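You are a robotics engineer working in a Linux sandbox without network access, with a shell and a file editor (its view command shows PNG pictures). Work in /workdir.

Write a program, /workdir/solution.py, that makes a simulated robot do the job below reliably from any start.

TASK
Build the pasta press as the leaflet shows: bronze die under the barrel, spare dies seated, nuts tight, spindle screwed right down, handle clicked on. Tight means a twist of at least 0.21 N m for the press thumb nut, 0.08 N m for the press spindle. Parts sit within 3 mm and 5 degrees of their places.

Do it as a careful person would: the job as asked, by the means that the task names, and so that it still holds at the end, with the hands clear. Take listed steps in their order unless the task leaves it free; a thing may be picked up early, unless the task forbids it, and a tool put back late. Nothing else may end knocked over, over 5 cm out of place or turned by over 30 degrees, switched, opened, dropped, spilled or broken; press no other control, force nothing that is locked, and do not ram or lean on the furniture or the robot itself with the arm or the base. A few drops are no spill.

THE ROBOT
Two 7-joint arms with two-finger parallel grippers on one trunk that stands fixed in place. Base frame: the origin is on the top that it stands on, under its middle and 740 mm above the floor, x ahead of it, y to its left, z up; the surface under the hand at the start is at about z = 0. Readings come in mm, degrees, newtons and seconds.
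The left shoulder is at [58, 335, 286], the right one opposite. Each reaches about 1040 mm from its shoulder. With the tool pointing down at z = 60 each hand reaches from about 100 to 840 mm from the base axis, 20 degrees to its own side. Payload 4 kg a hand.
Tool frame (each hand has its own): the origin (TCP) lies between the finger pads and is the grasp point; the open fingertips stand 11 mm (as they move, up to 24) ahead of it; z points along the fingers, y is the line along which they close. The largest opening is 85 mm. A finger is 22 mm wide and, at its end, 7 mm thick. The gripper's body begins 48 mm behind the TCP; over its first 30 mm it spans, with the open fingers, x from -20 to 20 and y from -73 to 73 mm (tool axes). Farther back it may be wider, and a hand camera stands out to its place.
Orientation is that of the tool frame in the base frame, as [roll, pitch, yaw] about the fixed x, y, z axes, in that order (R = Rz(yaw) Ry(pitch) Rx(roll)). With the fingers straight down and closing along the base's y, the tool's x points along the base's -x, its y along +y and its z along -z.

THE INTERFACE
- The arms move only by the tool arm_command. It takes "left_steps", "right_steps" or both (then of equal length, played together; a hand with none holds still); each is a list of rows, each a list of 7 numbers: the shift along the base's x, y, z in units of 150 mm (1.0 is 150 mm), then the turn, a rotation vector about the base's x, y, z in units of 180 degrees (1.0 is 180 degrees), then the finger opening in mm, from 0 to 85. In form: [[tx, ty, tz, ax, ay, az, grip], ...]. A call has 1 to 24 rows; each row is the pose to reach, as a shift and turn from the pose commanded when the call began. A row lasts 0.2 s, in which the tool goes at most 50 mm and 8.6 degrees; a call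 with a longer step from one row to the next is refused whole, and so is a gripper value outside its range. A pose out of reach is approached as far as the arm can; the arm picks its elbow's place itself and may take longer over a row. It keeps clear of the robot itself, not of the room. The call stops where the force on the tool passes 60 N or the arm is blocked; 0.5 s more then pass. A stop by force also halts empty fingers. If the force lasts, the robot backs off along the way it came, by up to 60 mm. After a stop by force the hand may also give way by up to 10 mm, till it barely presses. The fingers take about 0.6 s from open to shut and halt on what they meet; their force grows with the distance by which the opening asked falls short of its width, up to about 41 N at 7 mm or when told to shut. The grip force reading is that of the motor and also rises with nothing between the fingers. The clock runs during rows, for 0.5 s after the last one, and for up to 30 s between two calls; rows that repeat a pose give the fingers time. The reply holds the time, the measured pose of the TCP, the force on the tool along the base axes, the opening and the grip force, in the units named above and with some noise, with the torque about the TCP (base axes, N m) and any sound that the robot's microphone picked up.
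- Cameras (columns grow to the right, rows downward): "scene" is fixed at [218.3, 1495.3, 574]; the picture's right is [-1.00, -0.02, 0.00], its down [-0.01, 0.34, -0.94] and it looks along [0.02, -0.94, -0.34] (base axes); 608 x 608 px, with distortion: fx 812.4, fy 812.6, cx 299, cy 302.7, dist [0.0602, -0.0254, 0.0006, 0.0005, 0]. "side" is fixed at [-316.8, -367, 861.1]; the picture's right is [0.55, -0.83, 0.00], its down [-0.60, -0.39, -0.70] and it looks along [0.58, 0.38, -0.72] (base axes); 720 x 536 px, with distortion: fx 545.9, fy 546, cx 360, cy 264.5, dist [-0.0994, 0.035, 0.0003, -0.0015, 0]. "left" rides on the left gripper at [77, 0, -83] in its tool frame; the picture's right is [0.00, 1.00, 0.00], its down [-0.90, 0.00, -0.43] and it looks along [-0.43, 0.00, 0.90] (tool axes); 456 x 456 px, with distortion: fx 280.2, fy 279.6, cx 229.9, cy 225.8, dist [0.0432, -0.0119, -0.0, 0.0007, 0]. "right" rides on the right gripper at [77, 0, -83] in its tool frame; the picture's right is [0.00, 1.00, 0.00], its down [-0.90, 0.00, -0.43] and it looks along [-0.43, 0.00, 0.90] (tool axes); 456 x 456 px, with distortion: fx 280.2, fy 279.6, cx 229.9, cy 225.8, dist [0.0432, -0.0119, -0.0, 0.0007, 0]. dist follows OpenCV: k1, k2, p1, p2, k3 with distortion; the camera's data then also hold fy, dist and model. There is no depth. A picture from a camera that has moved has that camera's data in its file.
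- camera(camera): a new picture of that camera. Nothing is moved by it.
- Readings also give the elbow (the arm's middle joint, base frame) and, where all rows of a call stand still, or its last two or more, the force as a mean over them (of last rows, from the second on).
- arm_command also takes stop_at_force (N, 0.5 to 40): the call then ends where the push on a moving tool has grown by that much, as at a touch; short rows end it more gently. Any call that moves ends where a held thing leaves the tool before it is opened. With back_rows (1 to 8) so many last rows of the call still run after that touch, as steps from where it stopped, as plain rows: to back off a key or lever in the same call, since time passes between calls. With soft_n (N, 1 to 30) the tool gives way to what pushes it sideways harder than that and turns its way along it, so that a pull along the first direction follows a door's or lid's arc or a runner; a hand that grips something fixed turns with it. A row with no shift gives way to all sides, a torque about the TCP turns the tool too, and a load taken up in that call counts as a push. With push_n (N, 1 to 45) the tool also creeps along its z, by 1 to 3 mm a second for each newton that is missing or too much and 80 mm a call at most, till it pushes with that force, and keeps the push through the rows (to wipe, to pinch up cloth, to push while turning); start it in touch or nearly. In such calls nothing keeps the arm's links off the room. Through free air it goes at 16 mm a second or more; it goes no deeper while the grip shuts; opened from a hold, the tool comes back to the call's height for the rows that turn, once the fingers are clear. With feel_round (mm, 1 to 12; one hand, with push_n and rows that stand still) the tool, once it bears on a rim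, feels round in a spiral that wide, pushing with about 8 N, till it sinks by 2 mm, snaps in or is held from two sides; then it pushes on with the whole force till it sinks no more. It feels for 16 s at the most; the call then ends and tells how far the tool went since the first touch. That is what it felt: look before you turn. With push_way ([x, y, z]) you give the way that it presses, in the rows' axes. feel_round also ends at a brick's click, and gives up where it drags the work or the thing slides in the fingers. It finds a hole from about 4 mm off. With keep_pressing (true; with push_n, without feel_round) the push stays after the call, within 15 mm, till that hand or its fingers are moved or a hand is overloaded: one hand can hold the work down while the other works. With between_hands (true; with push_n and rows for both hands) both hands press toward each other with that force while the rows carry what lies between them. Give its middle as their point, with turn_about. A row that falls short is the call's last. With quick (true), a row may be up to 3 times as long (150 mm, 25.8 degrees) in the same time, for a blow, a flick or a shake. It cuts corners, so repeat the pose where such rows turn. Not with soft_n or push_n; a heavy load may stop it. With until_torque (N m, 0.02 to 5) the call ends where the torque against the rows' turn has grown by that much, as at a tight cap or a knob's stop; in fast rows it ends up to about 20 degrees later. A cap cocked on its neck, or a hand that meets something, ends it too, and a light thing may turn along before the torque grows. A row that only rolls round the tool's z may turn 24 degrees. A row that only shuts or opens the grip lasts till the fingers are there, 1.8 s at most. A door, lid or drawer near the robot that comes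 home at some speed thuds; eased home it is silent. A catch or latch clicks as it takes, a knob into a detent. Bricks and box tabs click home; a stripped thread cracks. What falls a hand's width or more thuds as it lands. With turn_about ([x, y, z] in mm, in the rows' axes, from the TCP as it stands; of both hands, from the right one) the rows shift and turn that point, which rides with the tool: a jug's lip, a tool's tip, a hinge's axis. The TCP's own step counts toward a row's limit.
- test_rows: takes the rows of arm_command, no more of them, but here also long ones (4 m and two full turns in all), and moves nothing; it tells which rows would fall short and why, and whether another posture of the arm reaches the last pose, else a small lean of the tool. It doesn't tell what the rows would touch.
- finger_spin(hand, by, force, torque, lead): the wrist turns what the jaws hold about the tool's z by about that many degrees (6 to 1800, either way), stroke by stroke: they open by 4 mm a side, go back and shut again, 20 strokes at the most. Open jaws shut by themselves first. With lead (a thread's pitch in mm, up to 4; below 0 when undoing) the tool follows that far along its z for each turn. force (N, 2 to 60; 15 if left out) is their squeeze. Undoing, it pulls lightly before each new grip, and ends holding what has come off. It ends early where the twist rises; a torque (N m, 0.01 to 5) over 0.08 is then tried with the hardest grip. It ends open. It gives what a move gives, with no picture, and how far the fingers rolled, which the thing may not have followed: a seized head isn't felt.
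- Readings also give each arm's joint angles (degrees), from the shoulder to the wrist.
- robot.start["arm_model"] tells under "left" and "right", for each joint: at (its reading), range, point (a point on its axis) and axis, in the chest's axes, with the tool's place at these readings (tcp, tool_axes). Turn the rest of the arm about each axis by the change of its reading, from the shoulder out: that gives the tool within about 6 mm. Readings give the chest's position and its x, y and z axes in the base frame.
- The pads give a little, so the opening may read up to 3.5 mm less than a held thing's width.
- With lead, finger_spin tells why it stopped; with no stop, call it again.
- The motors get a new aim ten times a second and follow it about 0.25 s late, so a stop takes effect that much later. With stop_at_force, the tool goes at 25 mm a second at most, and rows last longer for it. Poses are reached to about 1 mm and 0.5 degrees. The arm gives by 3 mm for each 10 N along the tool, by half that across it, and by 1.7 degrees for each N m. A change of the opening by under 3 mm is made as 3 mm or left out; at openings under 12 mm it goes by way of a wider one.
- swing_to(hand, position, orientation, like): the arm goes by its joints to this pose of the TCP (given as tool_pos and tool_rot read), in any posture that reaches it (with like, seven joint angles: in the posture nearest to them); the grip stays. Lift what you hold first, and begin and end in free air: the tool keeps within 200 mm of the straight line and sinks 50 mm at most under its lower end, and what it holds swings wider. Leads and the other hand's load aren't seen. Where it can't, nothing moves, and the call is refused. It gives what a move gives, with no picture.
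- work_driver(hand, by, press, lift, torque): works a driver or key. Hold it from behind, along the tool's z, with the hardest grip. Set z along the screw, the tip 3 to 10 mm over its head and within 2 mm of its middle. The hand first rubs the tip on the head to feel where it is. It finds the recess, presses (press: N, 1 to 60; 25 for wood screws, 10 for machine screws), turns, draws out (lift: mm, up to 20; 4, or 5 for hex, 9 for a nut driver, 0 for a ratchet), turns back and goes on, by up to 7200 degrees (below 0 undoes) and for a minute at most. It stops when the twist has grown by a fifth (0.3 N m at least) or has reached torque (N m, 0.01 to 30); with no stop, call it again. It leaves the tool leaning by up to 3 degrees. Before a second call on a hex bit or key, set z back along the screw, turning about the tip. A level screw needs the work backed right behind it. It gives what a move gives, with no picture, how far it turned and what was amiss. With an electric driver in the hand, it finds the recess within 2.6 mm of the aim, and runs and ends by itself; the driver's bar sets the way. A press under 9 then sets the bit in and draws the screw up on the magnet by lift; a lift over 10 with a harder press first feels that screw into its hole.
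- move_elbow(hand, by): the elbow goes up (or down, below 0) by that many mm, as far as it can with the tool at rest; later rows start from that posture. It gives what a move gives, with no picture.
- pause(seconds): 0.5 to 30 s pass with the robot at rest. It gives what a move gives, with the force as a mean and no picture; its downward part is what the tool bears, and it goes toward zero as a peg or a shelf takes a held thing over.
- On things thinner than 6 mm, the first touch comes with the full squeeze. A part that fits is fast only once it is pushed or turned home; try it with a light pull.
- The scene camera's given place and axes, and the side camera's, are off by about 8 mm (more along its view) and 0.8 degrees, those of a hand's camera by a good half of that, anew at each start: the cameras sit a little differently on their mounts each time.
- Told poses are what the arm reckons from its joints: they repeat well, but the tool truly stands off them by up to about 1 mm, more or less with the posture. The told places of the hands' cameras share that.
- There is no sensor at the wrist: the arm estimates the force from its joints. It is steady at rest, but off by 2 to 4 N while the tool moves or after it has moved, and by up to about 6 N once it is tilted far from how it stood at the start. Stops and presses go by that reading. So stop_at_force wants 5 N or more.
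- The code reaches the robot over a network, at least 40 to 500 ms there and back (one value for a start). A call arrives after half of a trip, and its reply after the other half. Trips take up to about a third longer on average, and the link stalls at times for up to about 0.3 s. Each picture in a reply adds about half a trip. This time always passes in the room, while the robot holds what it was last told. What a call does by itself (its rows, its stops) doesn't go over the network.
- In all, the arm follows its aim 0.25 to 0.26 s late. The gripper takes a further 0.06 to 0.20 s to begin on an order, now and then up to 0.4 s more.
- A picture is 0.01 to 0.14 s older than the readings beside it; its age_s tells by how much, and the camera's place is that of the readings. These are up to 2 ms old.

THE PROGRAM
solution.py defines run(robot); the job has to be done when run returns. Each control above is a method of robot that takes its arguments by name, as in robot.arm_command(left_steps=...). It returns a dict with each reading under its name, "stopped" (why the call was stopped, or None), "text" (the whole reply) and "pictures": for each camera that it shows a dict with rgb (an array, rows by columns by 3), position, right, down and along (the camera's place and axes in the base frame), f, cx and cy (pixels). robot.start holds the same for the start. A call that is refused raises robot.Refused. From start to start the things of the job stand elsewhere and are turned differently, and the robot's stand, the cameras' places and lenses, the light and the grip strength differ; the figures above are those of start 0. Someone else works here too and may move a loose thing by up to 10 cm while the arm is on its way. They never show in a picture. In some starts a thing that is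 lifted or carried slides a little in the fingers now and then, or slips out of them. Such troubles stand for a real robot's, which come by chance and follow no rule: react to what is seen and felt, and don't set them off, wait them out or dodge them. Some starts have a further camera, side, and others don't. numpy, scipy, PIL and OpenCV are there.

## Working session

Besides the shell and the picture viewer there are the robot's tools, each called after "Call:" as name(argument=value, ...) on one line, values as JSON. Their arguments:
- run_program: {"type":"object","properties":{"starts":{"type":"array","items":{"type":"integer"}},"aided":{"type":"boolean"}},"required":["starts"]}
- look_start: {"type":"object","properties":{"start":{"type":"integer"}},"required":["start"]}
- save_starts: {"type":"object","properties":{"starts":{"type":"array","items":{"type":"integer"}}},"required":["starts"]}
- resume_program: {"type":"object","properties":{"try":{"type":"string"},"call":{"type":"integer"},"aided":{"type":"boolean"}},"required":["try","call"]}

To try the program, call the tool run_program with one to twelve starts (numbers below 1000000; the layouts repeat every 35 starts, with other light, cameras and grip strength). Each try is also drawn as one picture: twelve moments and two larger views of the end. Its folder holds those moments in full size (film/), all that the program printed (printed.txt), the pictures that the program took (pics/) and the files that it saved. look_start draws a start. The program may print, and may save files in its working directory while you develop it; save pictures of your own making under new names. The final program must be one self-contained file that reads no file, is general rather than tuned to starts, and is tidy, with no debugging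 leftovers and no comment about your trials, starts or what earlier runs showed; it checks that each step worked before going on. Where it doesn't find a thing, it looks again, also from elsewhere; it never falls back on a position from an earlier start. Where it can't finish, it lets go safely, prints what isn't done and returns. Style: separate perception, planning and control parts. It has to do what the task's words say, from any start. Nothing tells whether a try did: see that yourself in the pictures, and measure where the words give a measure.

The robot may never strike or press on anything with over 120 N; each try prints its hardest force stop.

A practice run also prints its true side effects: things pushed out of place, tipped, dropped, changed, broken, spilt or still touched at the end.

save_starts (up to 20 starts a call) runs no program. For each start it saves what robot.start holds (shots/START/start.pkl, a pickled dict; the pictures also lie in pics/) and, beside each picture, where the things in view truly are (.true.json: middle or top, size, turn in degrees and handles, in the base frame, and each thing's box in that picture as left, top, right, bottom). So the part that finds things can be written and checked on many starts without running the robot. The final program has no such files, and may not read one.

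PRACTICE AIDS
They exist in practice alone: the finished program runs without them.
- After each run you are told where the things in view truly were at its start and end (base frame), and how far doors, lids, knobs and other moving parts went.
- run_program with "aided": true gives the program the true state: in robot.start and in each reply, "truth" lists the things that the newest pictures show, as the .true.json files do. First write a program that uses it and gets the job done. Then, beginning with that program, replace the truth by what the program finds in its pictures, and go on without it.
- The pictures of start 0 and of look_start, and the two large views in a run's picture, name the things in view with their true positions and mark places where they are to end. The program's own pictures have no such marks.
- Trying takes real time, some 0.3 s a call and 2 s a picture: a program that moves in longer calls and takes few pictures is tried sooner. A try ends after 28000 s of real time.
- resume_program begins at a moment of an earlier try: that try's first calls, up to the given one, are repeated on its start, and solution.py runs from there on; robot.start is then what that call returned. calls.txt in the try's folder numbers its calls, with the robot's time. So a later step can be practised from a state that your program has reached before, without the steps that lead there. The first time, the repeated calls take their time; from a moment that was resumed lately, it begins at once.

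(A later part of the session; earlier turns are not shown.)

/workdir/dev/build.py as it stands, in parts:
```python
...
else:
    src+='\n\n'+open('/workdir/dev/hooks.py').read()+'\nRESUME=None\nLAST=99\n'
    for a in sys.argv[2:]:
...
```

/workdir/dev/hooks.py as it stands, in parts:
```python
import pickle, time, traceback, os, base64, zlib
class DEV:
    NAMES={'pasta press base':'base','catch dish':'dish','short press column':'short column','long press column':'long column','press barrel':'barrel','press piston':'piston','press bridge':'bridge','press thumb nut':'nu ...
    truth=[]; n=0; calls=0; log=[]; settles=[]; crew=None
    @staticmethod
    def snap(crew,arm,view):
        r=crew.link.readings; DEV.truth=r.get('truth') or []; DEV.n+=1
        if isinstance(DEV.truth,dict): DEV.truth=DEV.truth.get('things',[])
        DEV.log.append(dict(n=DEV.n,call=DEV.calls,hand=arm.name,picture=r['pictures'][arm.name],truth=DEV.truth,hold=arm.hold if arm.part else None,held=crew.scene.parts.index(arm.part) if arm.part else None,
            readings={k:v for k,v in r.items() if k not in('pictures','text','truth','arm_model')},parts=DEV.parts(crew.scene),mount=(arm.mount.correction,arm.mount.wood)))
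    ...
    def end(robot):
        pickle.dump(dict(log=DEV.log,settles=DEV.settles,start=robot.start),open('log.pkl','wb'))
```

Call:
run_program(starts=[0,2,3,7], aided=true)

```text
start 0: the program ran to its end; ended at 455 s after 217 calls; force stops 0; side effects: none; picture: runs/013_start0/film.png
truly, at the start (base frame, mm): pasta press base middle [279.0, 235.0, 110.0], turned 12.0 degrees; catch dish middle [452.0, 554.0, 12.0], turned -158.0 degrees; white die middle [172.0, 53.0, 8.0], turned 157.0 degrees; red die middle [276.0, -182.0, 8.0], turned 151.0 degrees; short press column middle [357.0, -165.0, 31.0], turned -69.0 degrees; long press column middle [435.0, -132.0, 60.0], turned -90.0 degrees; short press column middle [501.0, -102.0, 31.0], turned 87.0 degrees; long press column middle [435.0, -187.0, 60.0], turned -90.0 degrees; die plate middle [336.0, 416.0, 6.0], turned -145.0 degrees; bronze die middle [86.0, -101.0, 8.0], turned -117.0 degrees; press barrel middle [158.0, 520.0, 32.0], turned 127.0 degrees; press piston middle [630.0, -215.0, 38.0], turned 50.0 degrees; press bridge middle [510.0, 393.0, 11.0], turned -83.0 degrees; press thumb nut middle [254.0, -12.0, 8.0], turned -3.0 degrees; press thumb nut middle [342.0, -101.0, 8.0], turned -179.0 degrees; press spindle middle [435.0, -244.0, 52.0], turned -90.0 degrees
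truly, at the end (base frame, mm): pasta press base middle [279.0, 235.0, 110.0], turned 12.0 degrees; catch dish middle [274.0, 260.0, 28.0], turned 14.0 degrees; white die middle [241.0, 185.0, 24.0], turned 124.0 degrees; red die middle [335.0, 206.0, 24.0], turned -32.0 degrees; short press column middle [357.0, -165.0, 31.0], turned -69.0 degrees; long press column middle [435.0, -132.0, 60.0], turned -90.0 degrees; short press column middle [501.0, -102.0, 31.0], turned 87.0 degrees; long press column middle [435.0, -187.0, 60.0], turned -90.0 degrees; die plate middle [336.0, 416.0, 6.0], turned -145.0 degrees; bronze die middle [86.0, -101.0, 8.0], turned -117.0 degrees; press barrel middle [158.0, 520.0, 32.0], turned 127.0 degrees; press piston middle [630.0, -215.0, 38.0], turned 50.0 degrees; press bridge middle [510.0, 393.0, 11.0], turned -83.0 degrees; press thumb nut middle [254.0, -12.0, 8.0], turned -3.0 degrees; press thumb nut middle [342.0, -101.0, 8.0], turned -179.0 degrees; press spindle middle [435.0, -244.0, 52.0], turned -90.0 degrees
1.5  0. ]
    confirm short column 0.42 0.26 [-0.1  0.1  0. ] err[-0.6  1.3  0. ]
    confirm nut 0.85 0.78 [0.2 0.1 0. ] err[-0.4  1.8 -0.5]
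    confirm nut 0.81 0.83 [0. 0. 0.] err[-0.5  0.9 -0.5]
    found [('short column', array([ 356., -164.,   31.]), np.float32(0.44), 'err[-1.3  1.2  0. ]')] lacks []
STEP short column 396.1 call 185
  plan left 32.2 cost 2.7 [79. 54.  0. 68. 39. 77. 56.]
    confirm short column 0.38 0.16 [ 0.4 -0.2  0. ] err[-0.9  1.1  0. ]
short column: the short column is not where it was
   recover left [ 349.  -167.6  127.1] 34.0 t 407.9
    confirm handle 0.63 0.66 [ 0.1 -0.1  0. ] 
    confirm long column 0.49 0.59 [ 0.2 -0.2  0. ] err[-0.7  0.9  0. ]
    confirm long column 0.5 0.71 [0.3 0.  0. ] err[-0.6  0.5  0. ]
    confirm bronze die 0.58 0.82 [0.8 0.3 0. ] err[ 0.6  1.  -0.5]
    confirm piston 0.69 0.72 [-0.1 -0.1  0. ] err[-0.5  1.1 -0.5]
    confirm spindle 0.56 0.82 [ 0.3 -0.   0. ] err[-1.4  1.5  0. ]
    confirm short column 0.4 0.27 [0.3 0.1 0. ] err[-0.3  1.4  0. ]
    confirm nut 0.86 0.8 [0.1 0.  0. ] err[-0.3  1.8 -0.5]
    confirm nut 0.82 0.84 [ 0.2 -0.1  0. ] err[-0.3  0.8 -0.5]
    found [('short column', array([ 356., -164.,   31.]), np.float32(0.46), 'err[-1.2  1.2  0. ]')] lacks []
STEP short column 425.5 call 201
  plan left 32.2 cost 2.7 [79. 54. -0. 68. 39. 77. 56.]
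    confirm short column 0.4 0.15 [-0.2 -0.5  0. ] err[-1.3  0.7  0. ]
short column: the short column is not where it was
   recover left [ 348.6 -167.9  127.2] 34.0 t 437.3
    confirm handle 0.64 0.62 [-0.1  0.1  0. ] 
    confirm long column 0.47 0.61 [-0.3  0.2  0. ] err[-1.   1.1  0. ]
    confirm long column 0.56 0.74 [-0.3  0.3  0. ] err[-0.9  0.8  0. ]
    confirm bronze die 0.59 0.81 [-0.6 -0.4  0. ] err[-0.   0.6 -0.5]
    confirm piston 0.68 0.73 [-0.4  0.1  0. ] err[-0.9  1.2 -0.5]
    confirm spindle 0.53 0.82 [-0.2  0.1  0. ] err[-1.6  1.5  0. ]
    confirm short column 0.39 0.27 [-0.5 -0.3  0. ] err[-0.8  1.1  0. ]
    confirm nut 0.84 0.79 [-0.2  0.1  0. ] err[-0.5  1.9 -0.5]
    confirm nut 0.83 0.83 [-0.4  0.2  0. ] err[-0.7  0.9 -0.5]
    found [('short column', array([ 356., -164.,   31.]), np.float32(0.44), 'err[-1.3  1.2  0. ]')] lacks []
Traceback (most recent call last):
  File "solution.py", line 1976, in run
    b.persist(STEPS[i])
    ~~~~~~~~~^^^^^^^^^^
  File "solution.py", line 1898, in persist
    raise Trouble(f"the {step.kind} could not be fitted")
<run_path>.Trouble: the short column could not be fitted

start 2: the program ran to its end; ended at 713 s after 359 calls; force stops 0; side effects: none; picture: runs/013_start2/film.png
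truly, at the start (base frame, mm): pasta press base middle [291.0, 24.0, 110.0], turned -13.0 degrees; catch dish middle [500.0, 372.0, 12.0], turned 173.0 degrees; white die middle [151.0, -123.0, 8.0], turned -144.0 degrees; red die middle [175.0, -385.0, 8.0], turned -91.0 degrees; short press column middle [454.0, -97.0, 31.0], turned -157.0 degrees; long press column middle [451.0, -272.0, 60.0], turned -89.0 degrees; short press column middle [491.0, -49.0, 31.0], turned 64.0 degrees; long press column middle [452.0, -327.0, 60.0], turned -89.0 degrees; die plate middle [215.0, 232.0, 6.0], turned 38.0 degrees; bronze die middle [129.0, -239.0, 8.0], turned -136.0 degrees; press barrel middle [357.0, 340.0, 32.0], turned 137.0 degrees; press piston middle [257.0, -209.0, 38.0], turned 116.0 degrees; press bridge middle [356.0, 524.0, 11.0], turned -125.0 degrees; press thumb nut middle [229.0, -103.0, 8.0], turned 148.0 degrees; press thumb nut middle [345.0, -118.0, 8.0], turned -82.0 degrees; press spindle middle [405.0, -433.0, 15.0], turned -74.0 degrees
truly, at the end (base frame, mm): pasta press base middle [291.0, 24.0, 110.0], turned -13.0 degrees; catch dish middle [297.0, 49.0, 28.0], turned -13.0 degrees; white die middle [235.0, -6.0, 24.0], turned 54.0 degrees; red die middle [328.0, -26.0, 24.0], turned -118.0 degrees; short press column middle [226.0, 65.0, 47.0], turned 145.0 degrees; long press column middle [451.0, -272.0, 60.0], turned -89.0 degrees; short press column middle [491.0, -49.0, 31.0], turned 64.0 degrees; long press column middle [452.0, -327.0, 60.0], turned -89.0 degrees; die plate middle [215.0, 232.0, 6.0], turned 38.0 degrees; bronze die middle [129.0, -239.0, 8.0], turned -136.0 degrees; press barrel middle [357.0, 340.0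, 32.0], turned 137.0 degrees; press piston middle [257.0, -209.0, 38.0], turned 116.0 degrees; press bridge middle [356.0, 524.0, 11.0], turned -125.0 degrees; press thumb nut middle [229.0, -103.0, 8.0], turned 148.0 degrees; press thumb nut middle [345.0, -118.0, 8.0], turned -82.0 degrees; press spindle middle [405.0, -433.0, 15.0], turned -74.0 degrees
m long column 0.64 0.94 [-0.6 -0.9  0. ] err[-0.1 -0.2  0. ]
    confirm long column 0.87 0.91 [-0.1  0.2  0. ] err[0.4 0.6 0. ]
    confirm bronze die 0.86 0.78 [0.6 0.2 0. ] err[ 0.6  0.7 -0.5]
    confirm piston 0.77 0.4 [0.  0.3 0. ] err[-0.5  0.2 -0.5]
    confirm nut 0.96 0.8 [0.1 0.3 0. ] err[ 0.7  0.1 -0.5]
    confirm nut 0.96 0.85 [0.1 0.3 0. ] err[ 0.   0.4 -0.5]
    found [('short column', array([491., -48.,  31.]), np.float32(0.51), 'err[0.  0.9 0. ]')] lacks []
STEP short column 658.2 call 327
  plan right 33.3 cost 2.7 [52. 55.  0. 67. 31. 86. 43.]
    confirm short column 0.64 0.21 [ 0.2 -0.1  0. ] err[0.3 0.8 0. ]
short column: the short column is not where it was
   recover right [488.9 -40.5 127.4] 33.6 t 664.5
    confirm die plate 0.94 0.76 [-0.8 -0.1  0. ] err[0.3 0.7 0. ] yaw0.5
    confirm handle 0.73 0.85 [-0.1 -0.6  0. ] 
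    confirm long column 0.64 0.91 [1.  2.4 0. ] err[0.9 2.1 0. ]
    confirm long column 0.86 0.91 [0.1 0.1 0. ] err[0.5 0.7 0. ]
    confirm bronze die 0.86 0.8 [-0.4 -0.2  0. ] err[ 0.2  0.5 -0.5]
    confirm piston 0.75 0.4 [ 0.  -0.1  0. ] err[-0.4  0.1 -0.5]
    confirm nut 0.95 0.8 [ 0.1 -0.1  0. ] err[ 0.8  0.1 -0.5]
    confirm nut 0.95 0.86 [ 0.  -0.1  0. ] err[ 0.   0.3 -0.5]
    found [('short column', array([491., -48.,  31.]), np.float32(0.49), 'err[0.  0.9 0. ]')] lacks []
STEP short column 685.6 call 343
  plan right 33.3 cost 2.7 [52. 55. -0. 67. 31. 86. 43.]
    confirm short column 0.66 0.21 [ 0.1 -0.3  0. ] err[0.1 0.5 0. ]
short column: the short column is not where it was
   recover right [489.3 -40.5 127.2] 33.6 t 692.1
    confirm die plate 0.95 0.77 [ 0.3 -0.1  0. ] err[0.6 0.6 0. ] yaw0.4
    confirm handle 0.72 0.87 [0.2 0.6 0. ] 
    confirm long column 0.62 0.91 [0.4 1.6 0. ] err[1.2 3.7 0. ]
    confirm long column 0.84 0.9 [-0.1 -0.3  0. ] err[0.5 0.5 0. ]
    confirm bronze die 0.83 0.8 [-0.1  0.4  0. ] err[ 0.   0.9 -0.5]
    confirm piston 0.75 0.4 [0.  0.1 0. ] err[-0.4  0.2 -0.5]
    confirm nut 0.96 0.79 [-0.1  0.   0. ] err[ 0.7  0.1 -0.5]
    confirm nut 0.94 0.86 [0.  0.1 0. ] err[ 0.   0.4 -0.5]
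    found [('short column', array([491., -48.,  31.]), np.float32(0.49), 'err[0.1 0.9 0. ]')] lacks []
Traceback (most recent call last):
  File "solution.py", line 1976, in run
    b.persist(STEPS[i])
    ~~~~~~~~~^^^^^^^^^^
  File "solution.py", line 1898, in persist
    raise Trouble(f"the {step.kind} could not be fitted")
<run_path>.Trouble: the short column could not be fitted

start 3: the program ran to its end; ended at 413 s after 211 calls; force stops 0; side effects: none; picture: runs/013_start3/film.png
truly, at the start (base frame, mm): pasta press base middle [265.0, 139.0, 110.0], turned -17.0 degrees; catch dish middle [442.0, 329.0, 12.0], turned 58.0 degrees; white die middle [189.0, -50.0, 8.0], turned 42.0 degrees; red die middle [69.0, -178.0, 8.0], turned 19.0 degrees; short press column middle [446.0, -35.0, 41.0], turned -106.0 degrees; long press column middle [455.0, -104.0, 60.0], turned -85.0 degrees; short press column middle [261.0, -302.0, 31.0], turned -142.0 degrees; long press column middle [460.0, -158.0, 60.0], turned -85.0 degrees; die plate middle [305.0, 507.0, 6.0], turned 175.0 degrees; bronze die middle [268.0, -62.0, 8.0], turned -97.0 degrees; press barrel middle [234.0, 312.0, 32.0], turned 141.0 degrees; press piston middle [416.0, -322.0, 38.0], turned 31.0 degrees; press bridge middle [345.0, 365.0, 11.0], turned -95.0 degrees; press thumb nut middle [380.0, -15.0, 8.0], turned 91.0 degrees; press thumb nut middle [334.0, -66.0, 8.0], turned -97.0 degrees; press spindle middle [334.0, -191.0, 12.0], turned -72.0 degrees
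truly, at the end (base frame, mm): pasta press base middle [265.0, 139.0, 110.0], turned -17.0 degrees; catch dish middle [273.0, 162.0, 28.0], turned -17.0 degrees; white die middle [206.0, 114.0, 24.0], turned 55.0 degrees; red die middle [299.0, 85.0, 24.0], turned -11.0 degrees; short press column middle [446.0, -35.0, 41.0], turned -106.0 degrees; long press column middle [455.0, -104.0, 60.0], turned -85.0 degrees; short press column middle [261.0, -302.0, 31.0], turned -142.0 degrees; long press column middle [460.0, -158.0, 60.0], turned -85.0 degrees; die plate middle [305.0, 507.0, 6.0], turned 175.0 degrees; bronze die middle [268.0, -62.0, 8.0], turned -97.0 degrees; press barrel middle [234.0, 312.0, 32.0], turned 141.0 degrees; press piston middle [416.0, -322.0, 38.0], turned 31.0 degrees; press bridge middle [345.0, 365.0, 11.0], turned -95.0 degrees; press thumb nut middle [380.0, -15.0, 8.0], turned 91.0 degrees; press thumb nut middle [334.0, -66.0, 8.0], turned -97.0 degrees; press spindle middle [334.0, -191.0, 12.0], turned -72.0 degrees
 confirm spindle 0.54 0.79 [-0.5 -0.3 -1.7] err[-1.  -0.7 -3.1] tilt84
    confirm nut 0.89 0.87 [ 0.2 -0.2  0. ] err[ 0.6 -0.  -0.5]
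    confirm nut 0.86 0.88 [ 0.1 -0.2  0. ] err[ 1.3 -0.3 -0.5]
    found [('short column', array([447., -35.,  41.]), np.float32(0.54), 'err[ 0.9 -0.1  0. ]')] lacks []
STEP short column 359.4 call 179
  plan left 32.6 cost 2.7 [ 25.  56.  -0.  63. -32.  88. -46.]
    confirm short column 0.89 0.15 [-0.8 -0.1  0. ] err[ 0.1 -0.2  0. ]
short column: the short column is not where it was
   recover left [453.7 -31.  136.9] 34.0 t 365.7
    confirm handle 0.53 0.7 [-0.2  0.1  0. ] 
    confirm long column 0.69 0.6 [-0.1  0.1  0. ] err[0.8 0.2 0. ]
    confirm long column 0.57 0.62 [-0.3  0.1  0. ] err[ 0.7 -0.7  0. ]
    confirm bronze die 0.74 0.91 [-0.3  0.3  0. ] err[ 0.2 -0.4 -0.5]
    confirm piston 0.67 0.45 [-0.1  0.2  0. ] err[ 0.1 -1.1 -0.5]
    confirm barrel 0.62 0.6 [ 0.4 -1.7  0. ] err[-0.1  0.4  0. ]
    confirm spindle 0.54 0.78 [-0.4  0.1 -0.9] err[-1.4 -0.6 -3.8] tilt84
    confirm nut 0.9 0.86 [-0.3  0.1  0. ] err[ 0.3  0.1 -0.5]
    confirm nut 0.86 0.87 [-0.2  0.2  0. ] err[ 1.1 -0.1 -0.5]
    found [('short column', array([447., -35.,  41.]), np.float32(0.56), 'err[ 0.6 -0.   0. ]')] lacks []
STEP short column 386.2 call 195
  plan left 32.6 cost 2.7 [ 25.  56.   0.  63. -32.  88. -46.]
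    confirm short column 0.86 0.15 [-0.4 -0.2  0. ] err[ 0.2 -0.2  0. ]
short column: the short column is not where it was
   recover left [453.6 -31.4 137.2] 34.0 t 392.5
    confirm handle 0.58 0.73 [ 0.4 -0.1  0. ] 
    confirm long column 0.7 0.59 [ 0.2 -0.1  0. ] err[1.  0.1 0. ]
    confirm long column 0.61 0.65 [ 0.3 -0.   0. ] err[ 1.1 -0.7  0. ]
    confirm bronze die 0.75 0.92 [ 0.4 -0.1  0. ] err[ 0.6 -0.5 -0.5]
    confirm piston 0.65 0.49 [ 0.2 -0.2  0. ] err[ 0.3 -1.3 -0.5]
    confirm barrel 0.64 0.59 [ 0.2 -0.2  0. ] err[0.1 0.2 0. ]
    confirm spindle 0.56 0.8 [-0.9 -1.2 -1.3] err[-2.2 -1.8 -5.6] tilt84
    confirm nut 0.91 0.87 [ 0.3 -0.1  0. ] err[ 0.6  0.  -0.5]
    confirm nut 0.86 0.86 [ 0.3 -0.2  0. ] err[ 1.4 -0.3 -0.5]
    found [('short column', array([447., -35.,  41.]), np.float32(0.55), 'err[ 0.9 -0.1  0. ]')] lacks []
Traceback (most recent call last):
  File "solution.py", line 1976, in run
    b.persist(STEPS[i])
    ~~~~~~~~~^^^^^^^^^^
  File "solution.py", line 1898, in persist
    raise Trouble(f"the {step.kind} could not be fitted")
<run_path>.Trouble: the short column could not be fitted

start 7: the program ran to its end; ended at 394 s after 204 calls; force stops 0; side effects: press leg1 is still touched; picture: runs/013_start7/film.png
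truly, at the start (base frame, mm): pasta press base middle [215.0, -26.0, 110.0], turned 96.0 degrees; catch dish middle [471.0, 396.0, 12.0], turned 92.0 degrees; white die middle [90.0, -64.0, 8.0], turned 51.0 degrees; red die middle [200.0, -246.0, 8.0], turned -85.0 degrees; short press column middle [348.0, 13.0, 31.0], turned -23.0 degrees; long press column middle [464.0, -248.0, 60.0], turned -93.0 degrees; short press column middle [492.0, -442.0, 31.0], turned 167.0 degrees; long press column middle [461.0, -303.0, 60.0], turned -93.0 degrees; die plate middle [129.0, 193.0, 6.0], turned 6.0 degrees; bronze die middle [87.0, -241.0, 8.0], turned 44.0 degrees; press barrel middle [272.0, 210.0, 32.0], turned 157.0 degrees; press piston middle [269.0, -336.0, 38.0], turned 15.0 degrees; press bridge middle [408.0, 216.0, 11.0], turned -105.0 degrees; press thumb nut middle [241.0, -184.0, 8.0], turned -128.0 degrees; press thumb nut middle [293.0, -173.0, 8.0], turned 157.0 degrees; press spindle middle [406.0, -323.0, 15.0], turned -149.0 degrees
truly, at the end (base frame, mm): pasta press base middle [214.0, -26.0, 110.0], turned 96.0 degrees; catch dish middle [189.0, -28.0, 28.0], turned 96.0 degrees; white die middle [259.0, -69.0, 24.0], turned -164.0 degrees; red die middle [251.0, 27.0, 24.0], turned -140.0 degrees; short press column middle [197.0, -100.0, 47.0], turned -93.0 degrees; long press column middle [464.0, -248.0, 60.0], turned -93.0 degrees; short press column middle [492.0, -443.0, 173.0], turned 168.0 degrees; long press column middle [461.0, -303.0, 60.0], turned -93.0 degrees; die plate middle [129.0, 193.0, 6.0], turned 6.0 degrees; bronze die middle [87.0, -241.0, 8.0], turned 44.0 degrees; press barrel middle [272.0, 210.0, 32.0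], turned 157.0 degrees; press piston middle [269.0, -336.0, 38.0], turned 15.0 degrees; press bridge middle [408.0, 216.0, 11.0], turned -105.0 degrees; press thumb nut middle [241.0, -184.0, 8.0], turned -128.0 degrees; press thumb nut middle [293.0, -173.0, 8.0], turned 157.0 degrees; press spindle middle [406.0, -323.0, 15.0], turned -149.0 degrees
 0.6] [-0.  -0.5  0.2] level 0.71 [-0.3 -0.  -0. ] [ 0. -0. -0.] err[-0.1  0.4  0.2] yaw0.1
    insert True above 0.1 [ 0.2 -0.2] [-0.7  1.2  0.1] [-0.02 -0.13  0.23]
    press 0.62 [ 0.2 -0.1] -0.11 err[0.2 0.9 0. ] yaw0.1
    fitted dish 0.98 [ 0.  -0.2] 0.21 err[ 0.4 -0.   0. ] yaw0.3 0.9961910247802734
STEP short column 315.2 call 153
  plan left 33.5 cost 2.7 [65. 49. -0. 79. 24. 85. 30.]
    confirm short column 0.57 0.65 [ 0.6 -0.3  0. ] err[0.  0.7 0. ]
    gap 19.8 [0.38 0.48 0.12] [ 0.7  0.5 -1.3] t 331.1 lifted 19.8 [ 1.5 -0.2 -1.1]
    press 0.64 [-1.3 -0.6] -0.56 err[-1.   0.3  0. ] yaw-0.5
    held free 0.68 [ 0.1 -0.4 -0.2] [0.  0.3 0. ] level 0.71 [ 0.  -0.3  0. ] [0. 0. 0.] err[ 0.1 -0.4  0.2]
    insert True above 204.3 [-0.6 -0.2] [ 0.3 -1.3 -0.4] [ 0.2  -0.37  0.5 ]
    feel time_s: 354.3 124.0 [ 1.7 -0.2]
    insert True above -0.1 [ 1.8 -0.1] [ 1.3 -2.6  0.6] [0.41 0.17 0.67]
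    press 0.61 [-0.1 -0.1] -0.19 err[-1.2  0.2  0. ] yaw-0.7
    fitted short column 0.0 [0. 0.] -0.0 err[-2.4  0.2  0. ] None
STEP short column 369.8 call 186
  plan left 32.3 cost 2.7 [ 65.  67.  -0.  40.  22.  37. 147.]
    confirm short column 0.48 0.26 [-0.4  0.1  0. ] err[-0.4  0.3  0. ]
    gap 19.4 [-0.19 -0.44 -0.84] [ 0.2 -2.2 -1.1] t 389.8 lifted 19.4 [-0.3 -4.  -2.2]
short column: the left arm finds no way
   recover left [ 486.3 -436.3  200.3] 19.4 t 393.1
Traceback (most recent call last):
  File "solution.py", line 1894, in persist
    return self.mount(step)
           ~~~~~~~~~~^^^^^^
  File "solution.py", line 1872, in mount
    return self.place(plan[0], step)
           ~~~~~~~~~~^^^^^^^^^^^^^^^
  File "solution.py", line 1806, in place
    self.crew.hover(arm, reach)
    ~~~~~~~~~~~~~~~^^^^^^^^^^^^
  File "solution.py", line 1639, in hover
    raise Trouble(f"the {arm.name} arm finds no way")
<run_path>.Trouble: the left arm finds no way

During handling of the above exception, another exception occurred:

Traceback (most recent call last):
  File "solution.py", line 1976, in run
    b.persist(STEPS[i])
    ~~~~~~~~~^^^^^^^^^^
  File "solution.py", line 1897, in persist
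    self.recover()
    ~~~~~~~~~~~~^^
  File "solution.py", line 1883, in recover
    self.put_down(arm)
    ~~~~~~~~~~~~~^^^^^
  File "solution.py", line 1852, in put_down
    self.crew.hover(arm, reach)
    ~~~~~~~~~~~~~~~^^^^^^^^^^^^
  File "solution.py", line 1639, in hover
    raise Trouble(f"the {arm.name} arm finds no way")
<run_path>.Trouble: the left arm finds no way
```

```bash
cd /workdir && python3 - <<'E'
f='dev/hooks.py'
s=open(f).read()
s=s.replace('class DEV:','''import builtins
_out=open('dev.txt','w')
def print(*a,**k):
    k['file']=_out; builtins.print(*a,**k); _out.flush()
class DEV:''').replace("        pickle.dump(dict(log=","        builtins.print(''.join(open('dev.txt').readlines()[-1:])[:200])\n        pickle.dump(dict(log=")
open(f,'w').write(s)
E
grep -v "^    confirm \(handle\|long\|bronze\|piston\|nut\|spindle\|barrel\|die\|bridge\)" runs/013_start0/printed.txt | head -48; grep -A8 "STEP short" runs/013_start2/printed.txt | head -9; ls runs/013_start2/ov* runs/013_start7/ov* | tr '\n' ' '
cat > dev/ov.py <<'E'
import sys,cv2,numpy as np
# ov.py ncols size RUN:idx[:x,y,r] ...
n,size=int(sys.argv[1]),int(sys.argv[2]); ims=[]
for a in sys.argv[3:]:
    p=a.split(':'); im=cv2.imread(f'/workdir/runs/{p[0]}/ov{int(p[1]):03d}.jpg')
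    if len(p)>2: x,y,r=map(int,p[2].split(',')); im=im[max(0,y-r):y+r,max(0,x-r):x+r]
    ims.append(cv2.resize(im,(size,size),interpolation=cv2.INTER_AREA))
while len(ims)%n: ims.append(0*ims[0])
cv2.imwrite('/workdir/view/a.png',np.vstack([np.hstack(ims[i:i+n]) for i in range(0,len(ims),n)]))
E
```

```text
survey 0.61 []
[('leaflet', [684.0, 141.0, 124.0]), ('handle', [473.0, 111.0, 15.0]), ('rack', [434.0, -133.0, 20.0])]
STEP white die 150.9 call 53
  plan right 35.7 cost 0.0 [ 74.  29.   0. 113.  -0.  38. -44.]
    confirm white die 0.73 0.99 [ 1.  -0.2  0. ] err[-0.5  0.7 -0.5]
    gap 39.3 [ 0.44 -0.47  0.36] [ 0.1 -0.4  2. ] t 170.6 lifted 39.3 [ 0.3  0.5 -0.2]
    press 0.62 [2.  0.3] 0.46 err[0.8 1.3 0. ] yaw0.6
    held free 0.63 [-0.6 -0.8  0.4] [-0.   1.5 -0. ] level 0.51 [-0.3 -0.8  0. ] [0. 0. 0.] err[-0.4  0.6 -0.4]
    insert True above 0.2 [-0.6  0.3] [0.1 0.7 2.4] [ 0.04 -0.01  0.11]
    press 0.57 [-0.3  0.1] 0.08 err[0.5 1.4 0. ] yaw0.7
    fitted white die 0.85 [0.1 0.2] 0.0 err[ 0.1 -0.1 -0.5] 1.0
STEP red die 194.0 call 85
  plan left 32.3 cost 0.0 [ 67.  45.  -0.  80.   0.  56. 143.]
    confirm red die 0.45 0.98 [0.5 1.  0. ] err[-1.3  1.2 -0.5]
    gap 39.9 [ 0.33  0.21 -0.04] [0.8 0.9 2.3] t 224.4 lifted 39.9 [ 0.9 -1.3  1. ]
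    press 0.71 [-1.3 -0.6] -0.64 err[-0.8  0.8  0. ] yaw0.0
    held free 0.66 [-2.2  0.8  1.2] [ 0.   3.1 -0. ] level 0.4 [-0.6  0.4 -0. ] [-0.  0.  0.] err[-0.2  0.1  0.3]
    insert True above 0.4 [0.  0.1] [1.1 0.  2. ] [ 0.03  0.37 -0.1 ]
    press 0.73 [-0.2 -0.1] 0.02 err[-1.   0.7  0. ] yaw0.1
    fitted red die 0.85 [-0.2  0.2] 0.0 err[-0.5 -0.9 -0.5] 1.0
STEP dish 253.4 call 118
  plan left 24.2 cost 0.0 [-35.  30.  -0. 110.  -1.  35.  11.]
    confirm dish 0.73 1.0 [ 1.9 -2.   0. ] err[-1.3  0.   0. ] yaw0.4
    gap 2.6 [-0.52  0.27  0.09] [ 0.9 -0.2  2. ] t 271.4 lifted 2.6 [-0.5 -0.6 -0.1]
    press 0.52 [0.1 1.7] 0.5 err[-0.8  2.4  0. ] yaw0.6
    held free 0.74 [-1.2 -0.   3.7] [ 0.  -4.9  0. ] level 0.41 [ 0.4 -0.3 -0. ] [ 0. -0. -0.] err[-0.5 -0.4  4.8] yaw0.2 tilt5
    insert True above 4.1 [1.1 0. ] [ 0.1 -1.2  5.8] [ 0.36 -0.05 -0.08]
    feel time_s: 313.0 2.3 [-0.9 -3.3]
    insert True above 2.3 [-1.6 -3.3] [2.2 1.2 1.3] [ 0.24  0.25 -0.09]
    feel time_s: 331.1 1.6 [ 1.  -1.1]
    insert True above 1.8 [ 0.9 -1.1] [ 0.4 -0.8  4.4] [ 0.32  0.1  -0.15]
    press 0.51 [ 0.1 -0.5] -0.17 err[-0.8  1.9  0. ] yaw0.4
    fitted dish 0.96 [ 0.4 -0.6] 1.62 err[-0.8  0.8  0. ] yaw0.0 0.9999569058418274
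STEP short column 340.1 call 153
  plan left 32.2 cost 2.7 [79. 55.  0. 67. 39. 77. 56.]
    confirm short column 0.4 0.16 [0.8 1.2 0. ] err[-0.8  1.1  0. ]
short column: the short column is not where it was
   recover left [ 348.6 -169.2  127. ] 34.0 t 349.2
    confirm short column 0.38 0.26 [-0.1  0.6  0. ] err[-0.5  1.1  0. ]
    found [('short column', array([ 356., -164.,   31.]), np.float32(0.44), 'err[-1.1  1.1  0. ]')] lacks []
STEP short column 366.8 call 169
  plan left 32.2 cost 2.7 [79. 54. -0. 68. 39. 77. 56.]
    confirm short column 0.39 0.16 [ 0.4 -0.2  0. ] err[-0.8  0.9  0. ]
short column: the short column is not where it was
   recover left [ 349.1 -168.   127.1] 34.0 t 378.5
    confirm short column 0.42 0.26 [-0.1  0.1  0. ] err[-0.6  1.3  0. ]
    found [('short column', array([ 356., -164.,   31.]), np.float32(0.44), 'err[-1.3  1.2  0. ]')] lacks []
STEP short column 396.1 call 185
STEP short column 380.0 call 170
  plan left 32.8 cost 2.7 [66. 56.  0. 63. 37. 80. 56.]
    confirm short column 0.53 0.15 [-0.2  0.1  0. ] err[ 0.3 -0.4  0. ]
short column: the short column is not where it was
   recover left [ 448.8 -103.3  127.3] 34.0 t 389.7
    confirm die plate 0.92 0.79 [-0.   0.9  0. ] err[0.2 1.4 0. ] yaw0.3
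    confirm handle 0.65 0.78 [ 0.5 -0.3  0. ] 
    confirm long column 0.63 0.95 [-0.1 -1.4  0. ] err[ 0.3 -1.4  0. ]
    confirm long column 0.81 0.85 [-0.3 -1.   0. ] err[ 0. -1.  0.]
runs/013_start2/ov017.jpg runs/013_start2/ov018.jpg runs/013_start2/ov020.jpg runs/013_start2/ov021.jpg runs/013_start2/ov022.jpg runs/013_start2/ov023.jpg runs/013_start2/ov025.jpg runs/013_start2/ov026.jpg runs/013_start2/ov027.jpg runs/013_start2/ov029.jpg runs/013_start2/ov034.jpg runs/013_start2/ov050.jpg runs/013_start2/ov051.jpg runs/013_start2/ov053.jpg runs/013_start7/ov017.jpg runs/013_start7/ov018.jpg runs/013_start7/ov020.jpg runs/013_start7/ov021.jpg runs/013_start7/ov022.jpg runs/013_start7/ov024.jpg runs/013_start7/ov025.jpg runs/013_start7/ov026.jpg runs/013_start7/ov028.jpg runs/013_start7/ov029.jpg runs/013_start7/ov030.jpg runs/013_start7/ov032.jpg runs/013_start7/ov033.jpg 
```

```bash
cd /workdir && python3 dev/ov.py 3 600 013_start7:18 013_start7:26 013_start7:29 013_start7:30 013_start7:32 013_start7:33; grep -h "feel\|insert\|held" runs/013_start[237]/printed.txt | cut -c1-170
```

```text
    held free 0.79 [-0.6 -0.1  1. ] [ 0.   3.3 -0. ] level 0.44 [-0.6 -0.1 -0. ] [0. 0. 0.] err[0.9 0.6 0.4]
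    insert True above -0.1 [ 0.9 -0.5] [-1.  -1.2 -0.1] [ 0.36 -0.19  0.  ]
    held free 0.84 [-0.5  0.1  2.9] [ 0.   3.2 -0. ] level 0.48 [0.3 0.1 0. ] [ 0. -0.  0.] err[ 0.4  0.5 -0.2]
    insert True above 2.6 [0.1 0.9] [-3.1  1.6  3.1] [-0.04 -0.15  0.04]
    STOP 131 arm_command stopped in row 2 (right hand): it sank and bears again, or is held from two sides; the commanded pose is now the measured one
    feel time_s: 314.1 0.4 [-2.3  1.6]
    insert True above 0.4 [-2.4  1.7] [0.5 0.3 1.3] [-0.1  -0.04  0.03]
    held free 0.98 [ 0.  -0.1 -0. ] [-0.   0.1  0. ] level 0.98 [-0. -0.  0.] [-0.  -0.   0.1] err[-0.1 -0.4 -0.5] yaw-0.3
    insert True above 0.2 [-0.1 -0.4] [-0.6  0.  -0.1] [0.02 0.02 0.04]
    held free 0.74 [0.  0.1 0.7] [0.  1.2 0. ] level 0.76 [ 0.2  0.1 -0. ] [ 0. -0.  0.] err[ 0.7 -0.5 -0.2]
    insert True above -0.2 [ 1.  -0.3] [3.4 0.9 3. ] [-0.22  0.11 -0.14]
    held free 0.68 [-1.1 -0.1  1.4] [ 0.   3.1 -0. ] level 0.44 [-0.8 -0.3 -0. ] [-0.  0.  0.] err[ 0.3  0.9 -0. ]
    insert True above 0.2 [0.5 0.2] [ 1.9 -0.6  1.4] [ 0.04  0.11 -0.01]
    held free 0.75 [-0.7  0.1  0.5] [ 0.   3.2 -0. ] level 0.58 [-0.   0.1  0. ] [-0. -0.  0.] err[ 0.8 -0.3 -0.1] tilt1
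    insert True above 1.8 [-0.9  0.1] [-0.2  4.4  0.4] [-0.52  0.3   0.04]
    held free 0.77 [-0.2  0.  -0.4] [-0.  -1.9  0.4] level 0.75 [-0.2  0.2 -0. ] [ 0.  -0.  -0.1] err[1.3 0.  0.2] yaw0.2
    insert True above -0.1 [ 0.2 -1.3] [ 1.1  2.4 -1.4] [-0.42  0.27  0.02]
    held free 0.74 [-1.4  0.   1.6] [-0.   2.6  0. ] level 0.36 [-1. -0.  0.] [-0.  0. -0.] err[-0.3 -0.6  0.1] tilt1
    insert True above 3.9 [0.3 0.9] [-0.4 -0.2 -0.5] [ 0.14 -0.15  0.2 ]
    feel time_s: 219.2 -0.3 [-1.  -5.4]
    insert True above -0.3 [-0.9 -4.4] [ 1.  -0.3 -1.6] [0.03 0.02 0.26]
    held free 0.63 [-0.2  0.1  2. ] [ 0.   3.4 -0. ] level 0.42 [0.2 0.1 0. ] [-0.  0.  0.] err[-0.5  0.9  0.1]
    insert True above 0.2 [-0.6  0.2] [-0.2  0.3 -1.5] [-0.02 -0.06  0.19]
    held free 0.97 [-0.4  0.3  0.6] [-0.  -0.5  0.2] level 0.71 [-0.3 -0.  -0. ] [ 0. -0. -0.] err[-0.1  0.4  0.2] yaw0.1
    insert True above 0.1 [ 0.2 -0.2] [-0.7  1.2  0.1] [-0.02 -0.13  0.23]
    held free 0.68 [ 0.1 -0.4 -0.2] [0.  0.3 0. ] level 0.71 [ 0.  -0.3  0. ] [0. 0. 0.] err[ 0.1 -0.4  0.2]
    insert True above 204.3 [-0.6 -0.2] [ 0.3 -1.3 -0.4] [ 0.2  -0.37  0.5 ]
    feel time_s: 354.3 124.0 [ 1.7 -0.2]
    insert True above -0.1 [ 1.8 -0.1] [ 1.3 -2.6  0.6] [0.41 0.17 0.67]
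```

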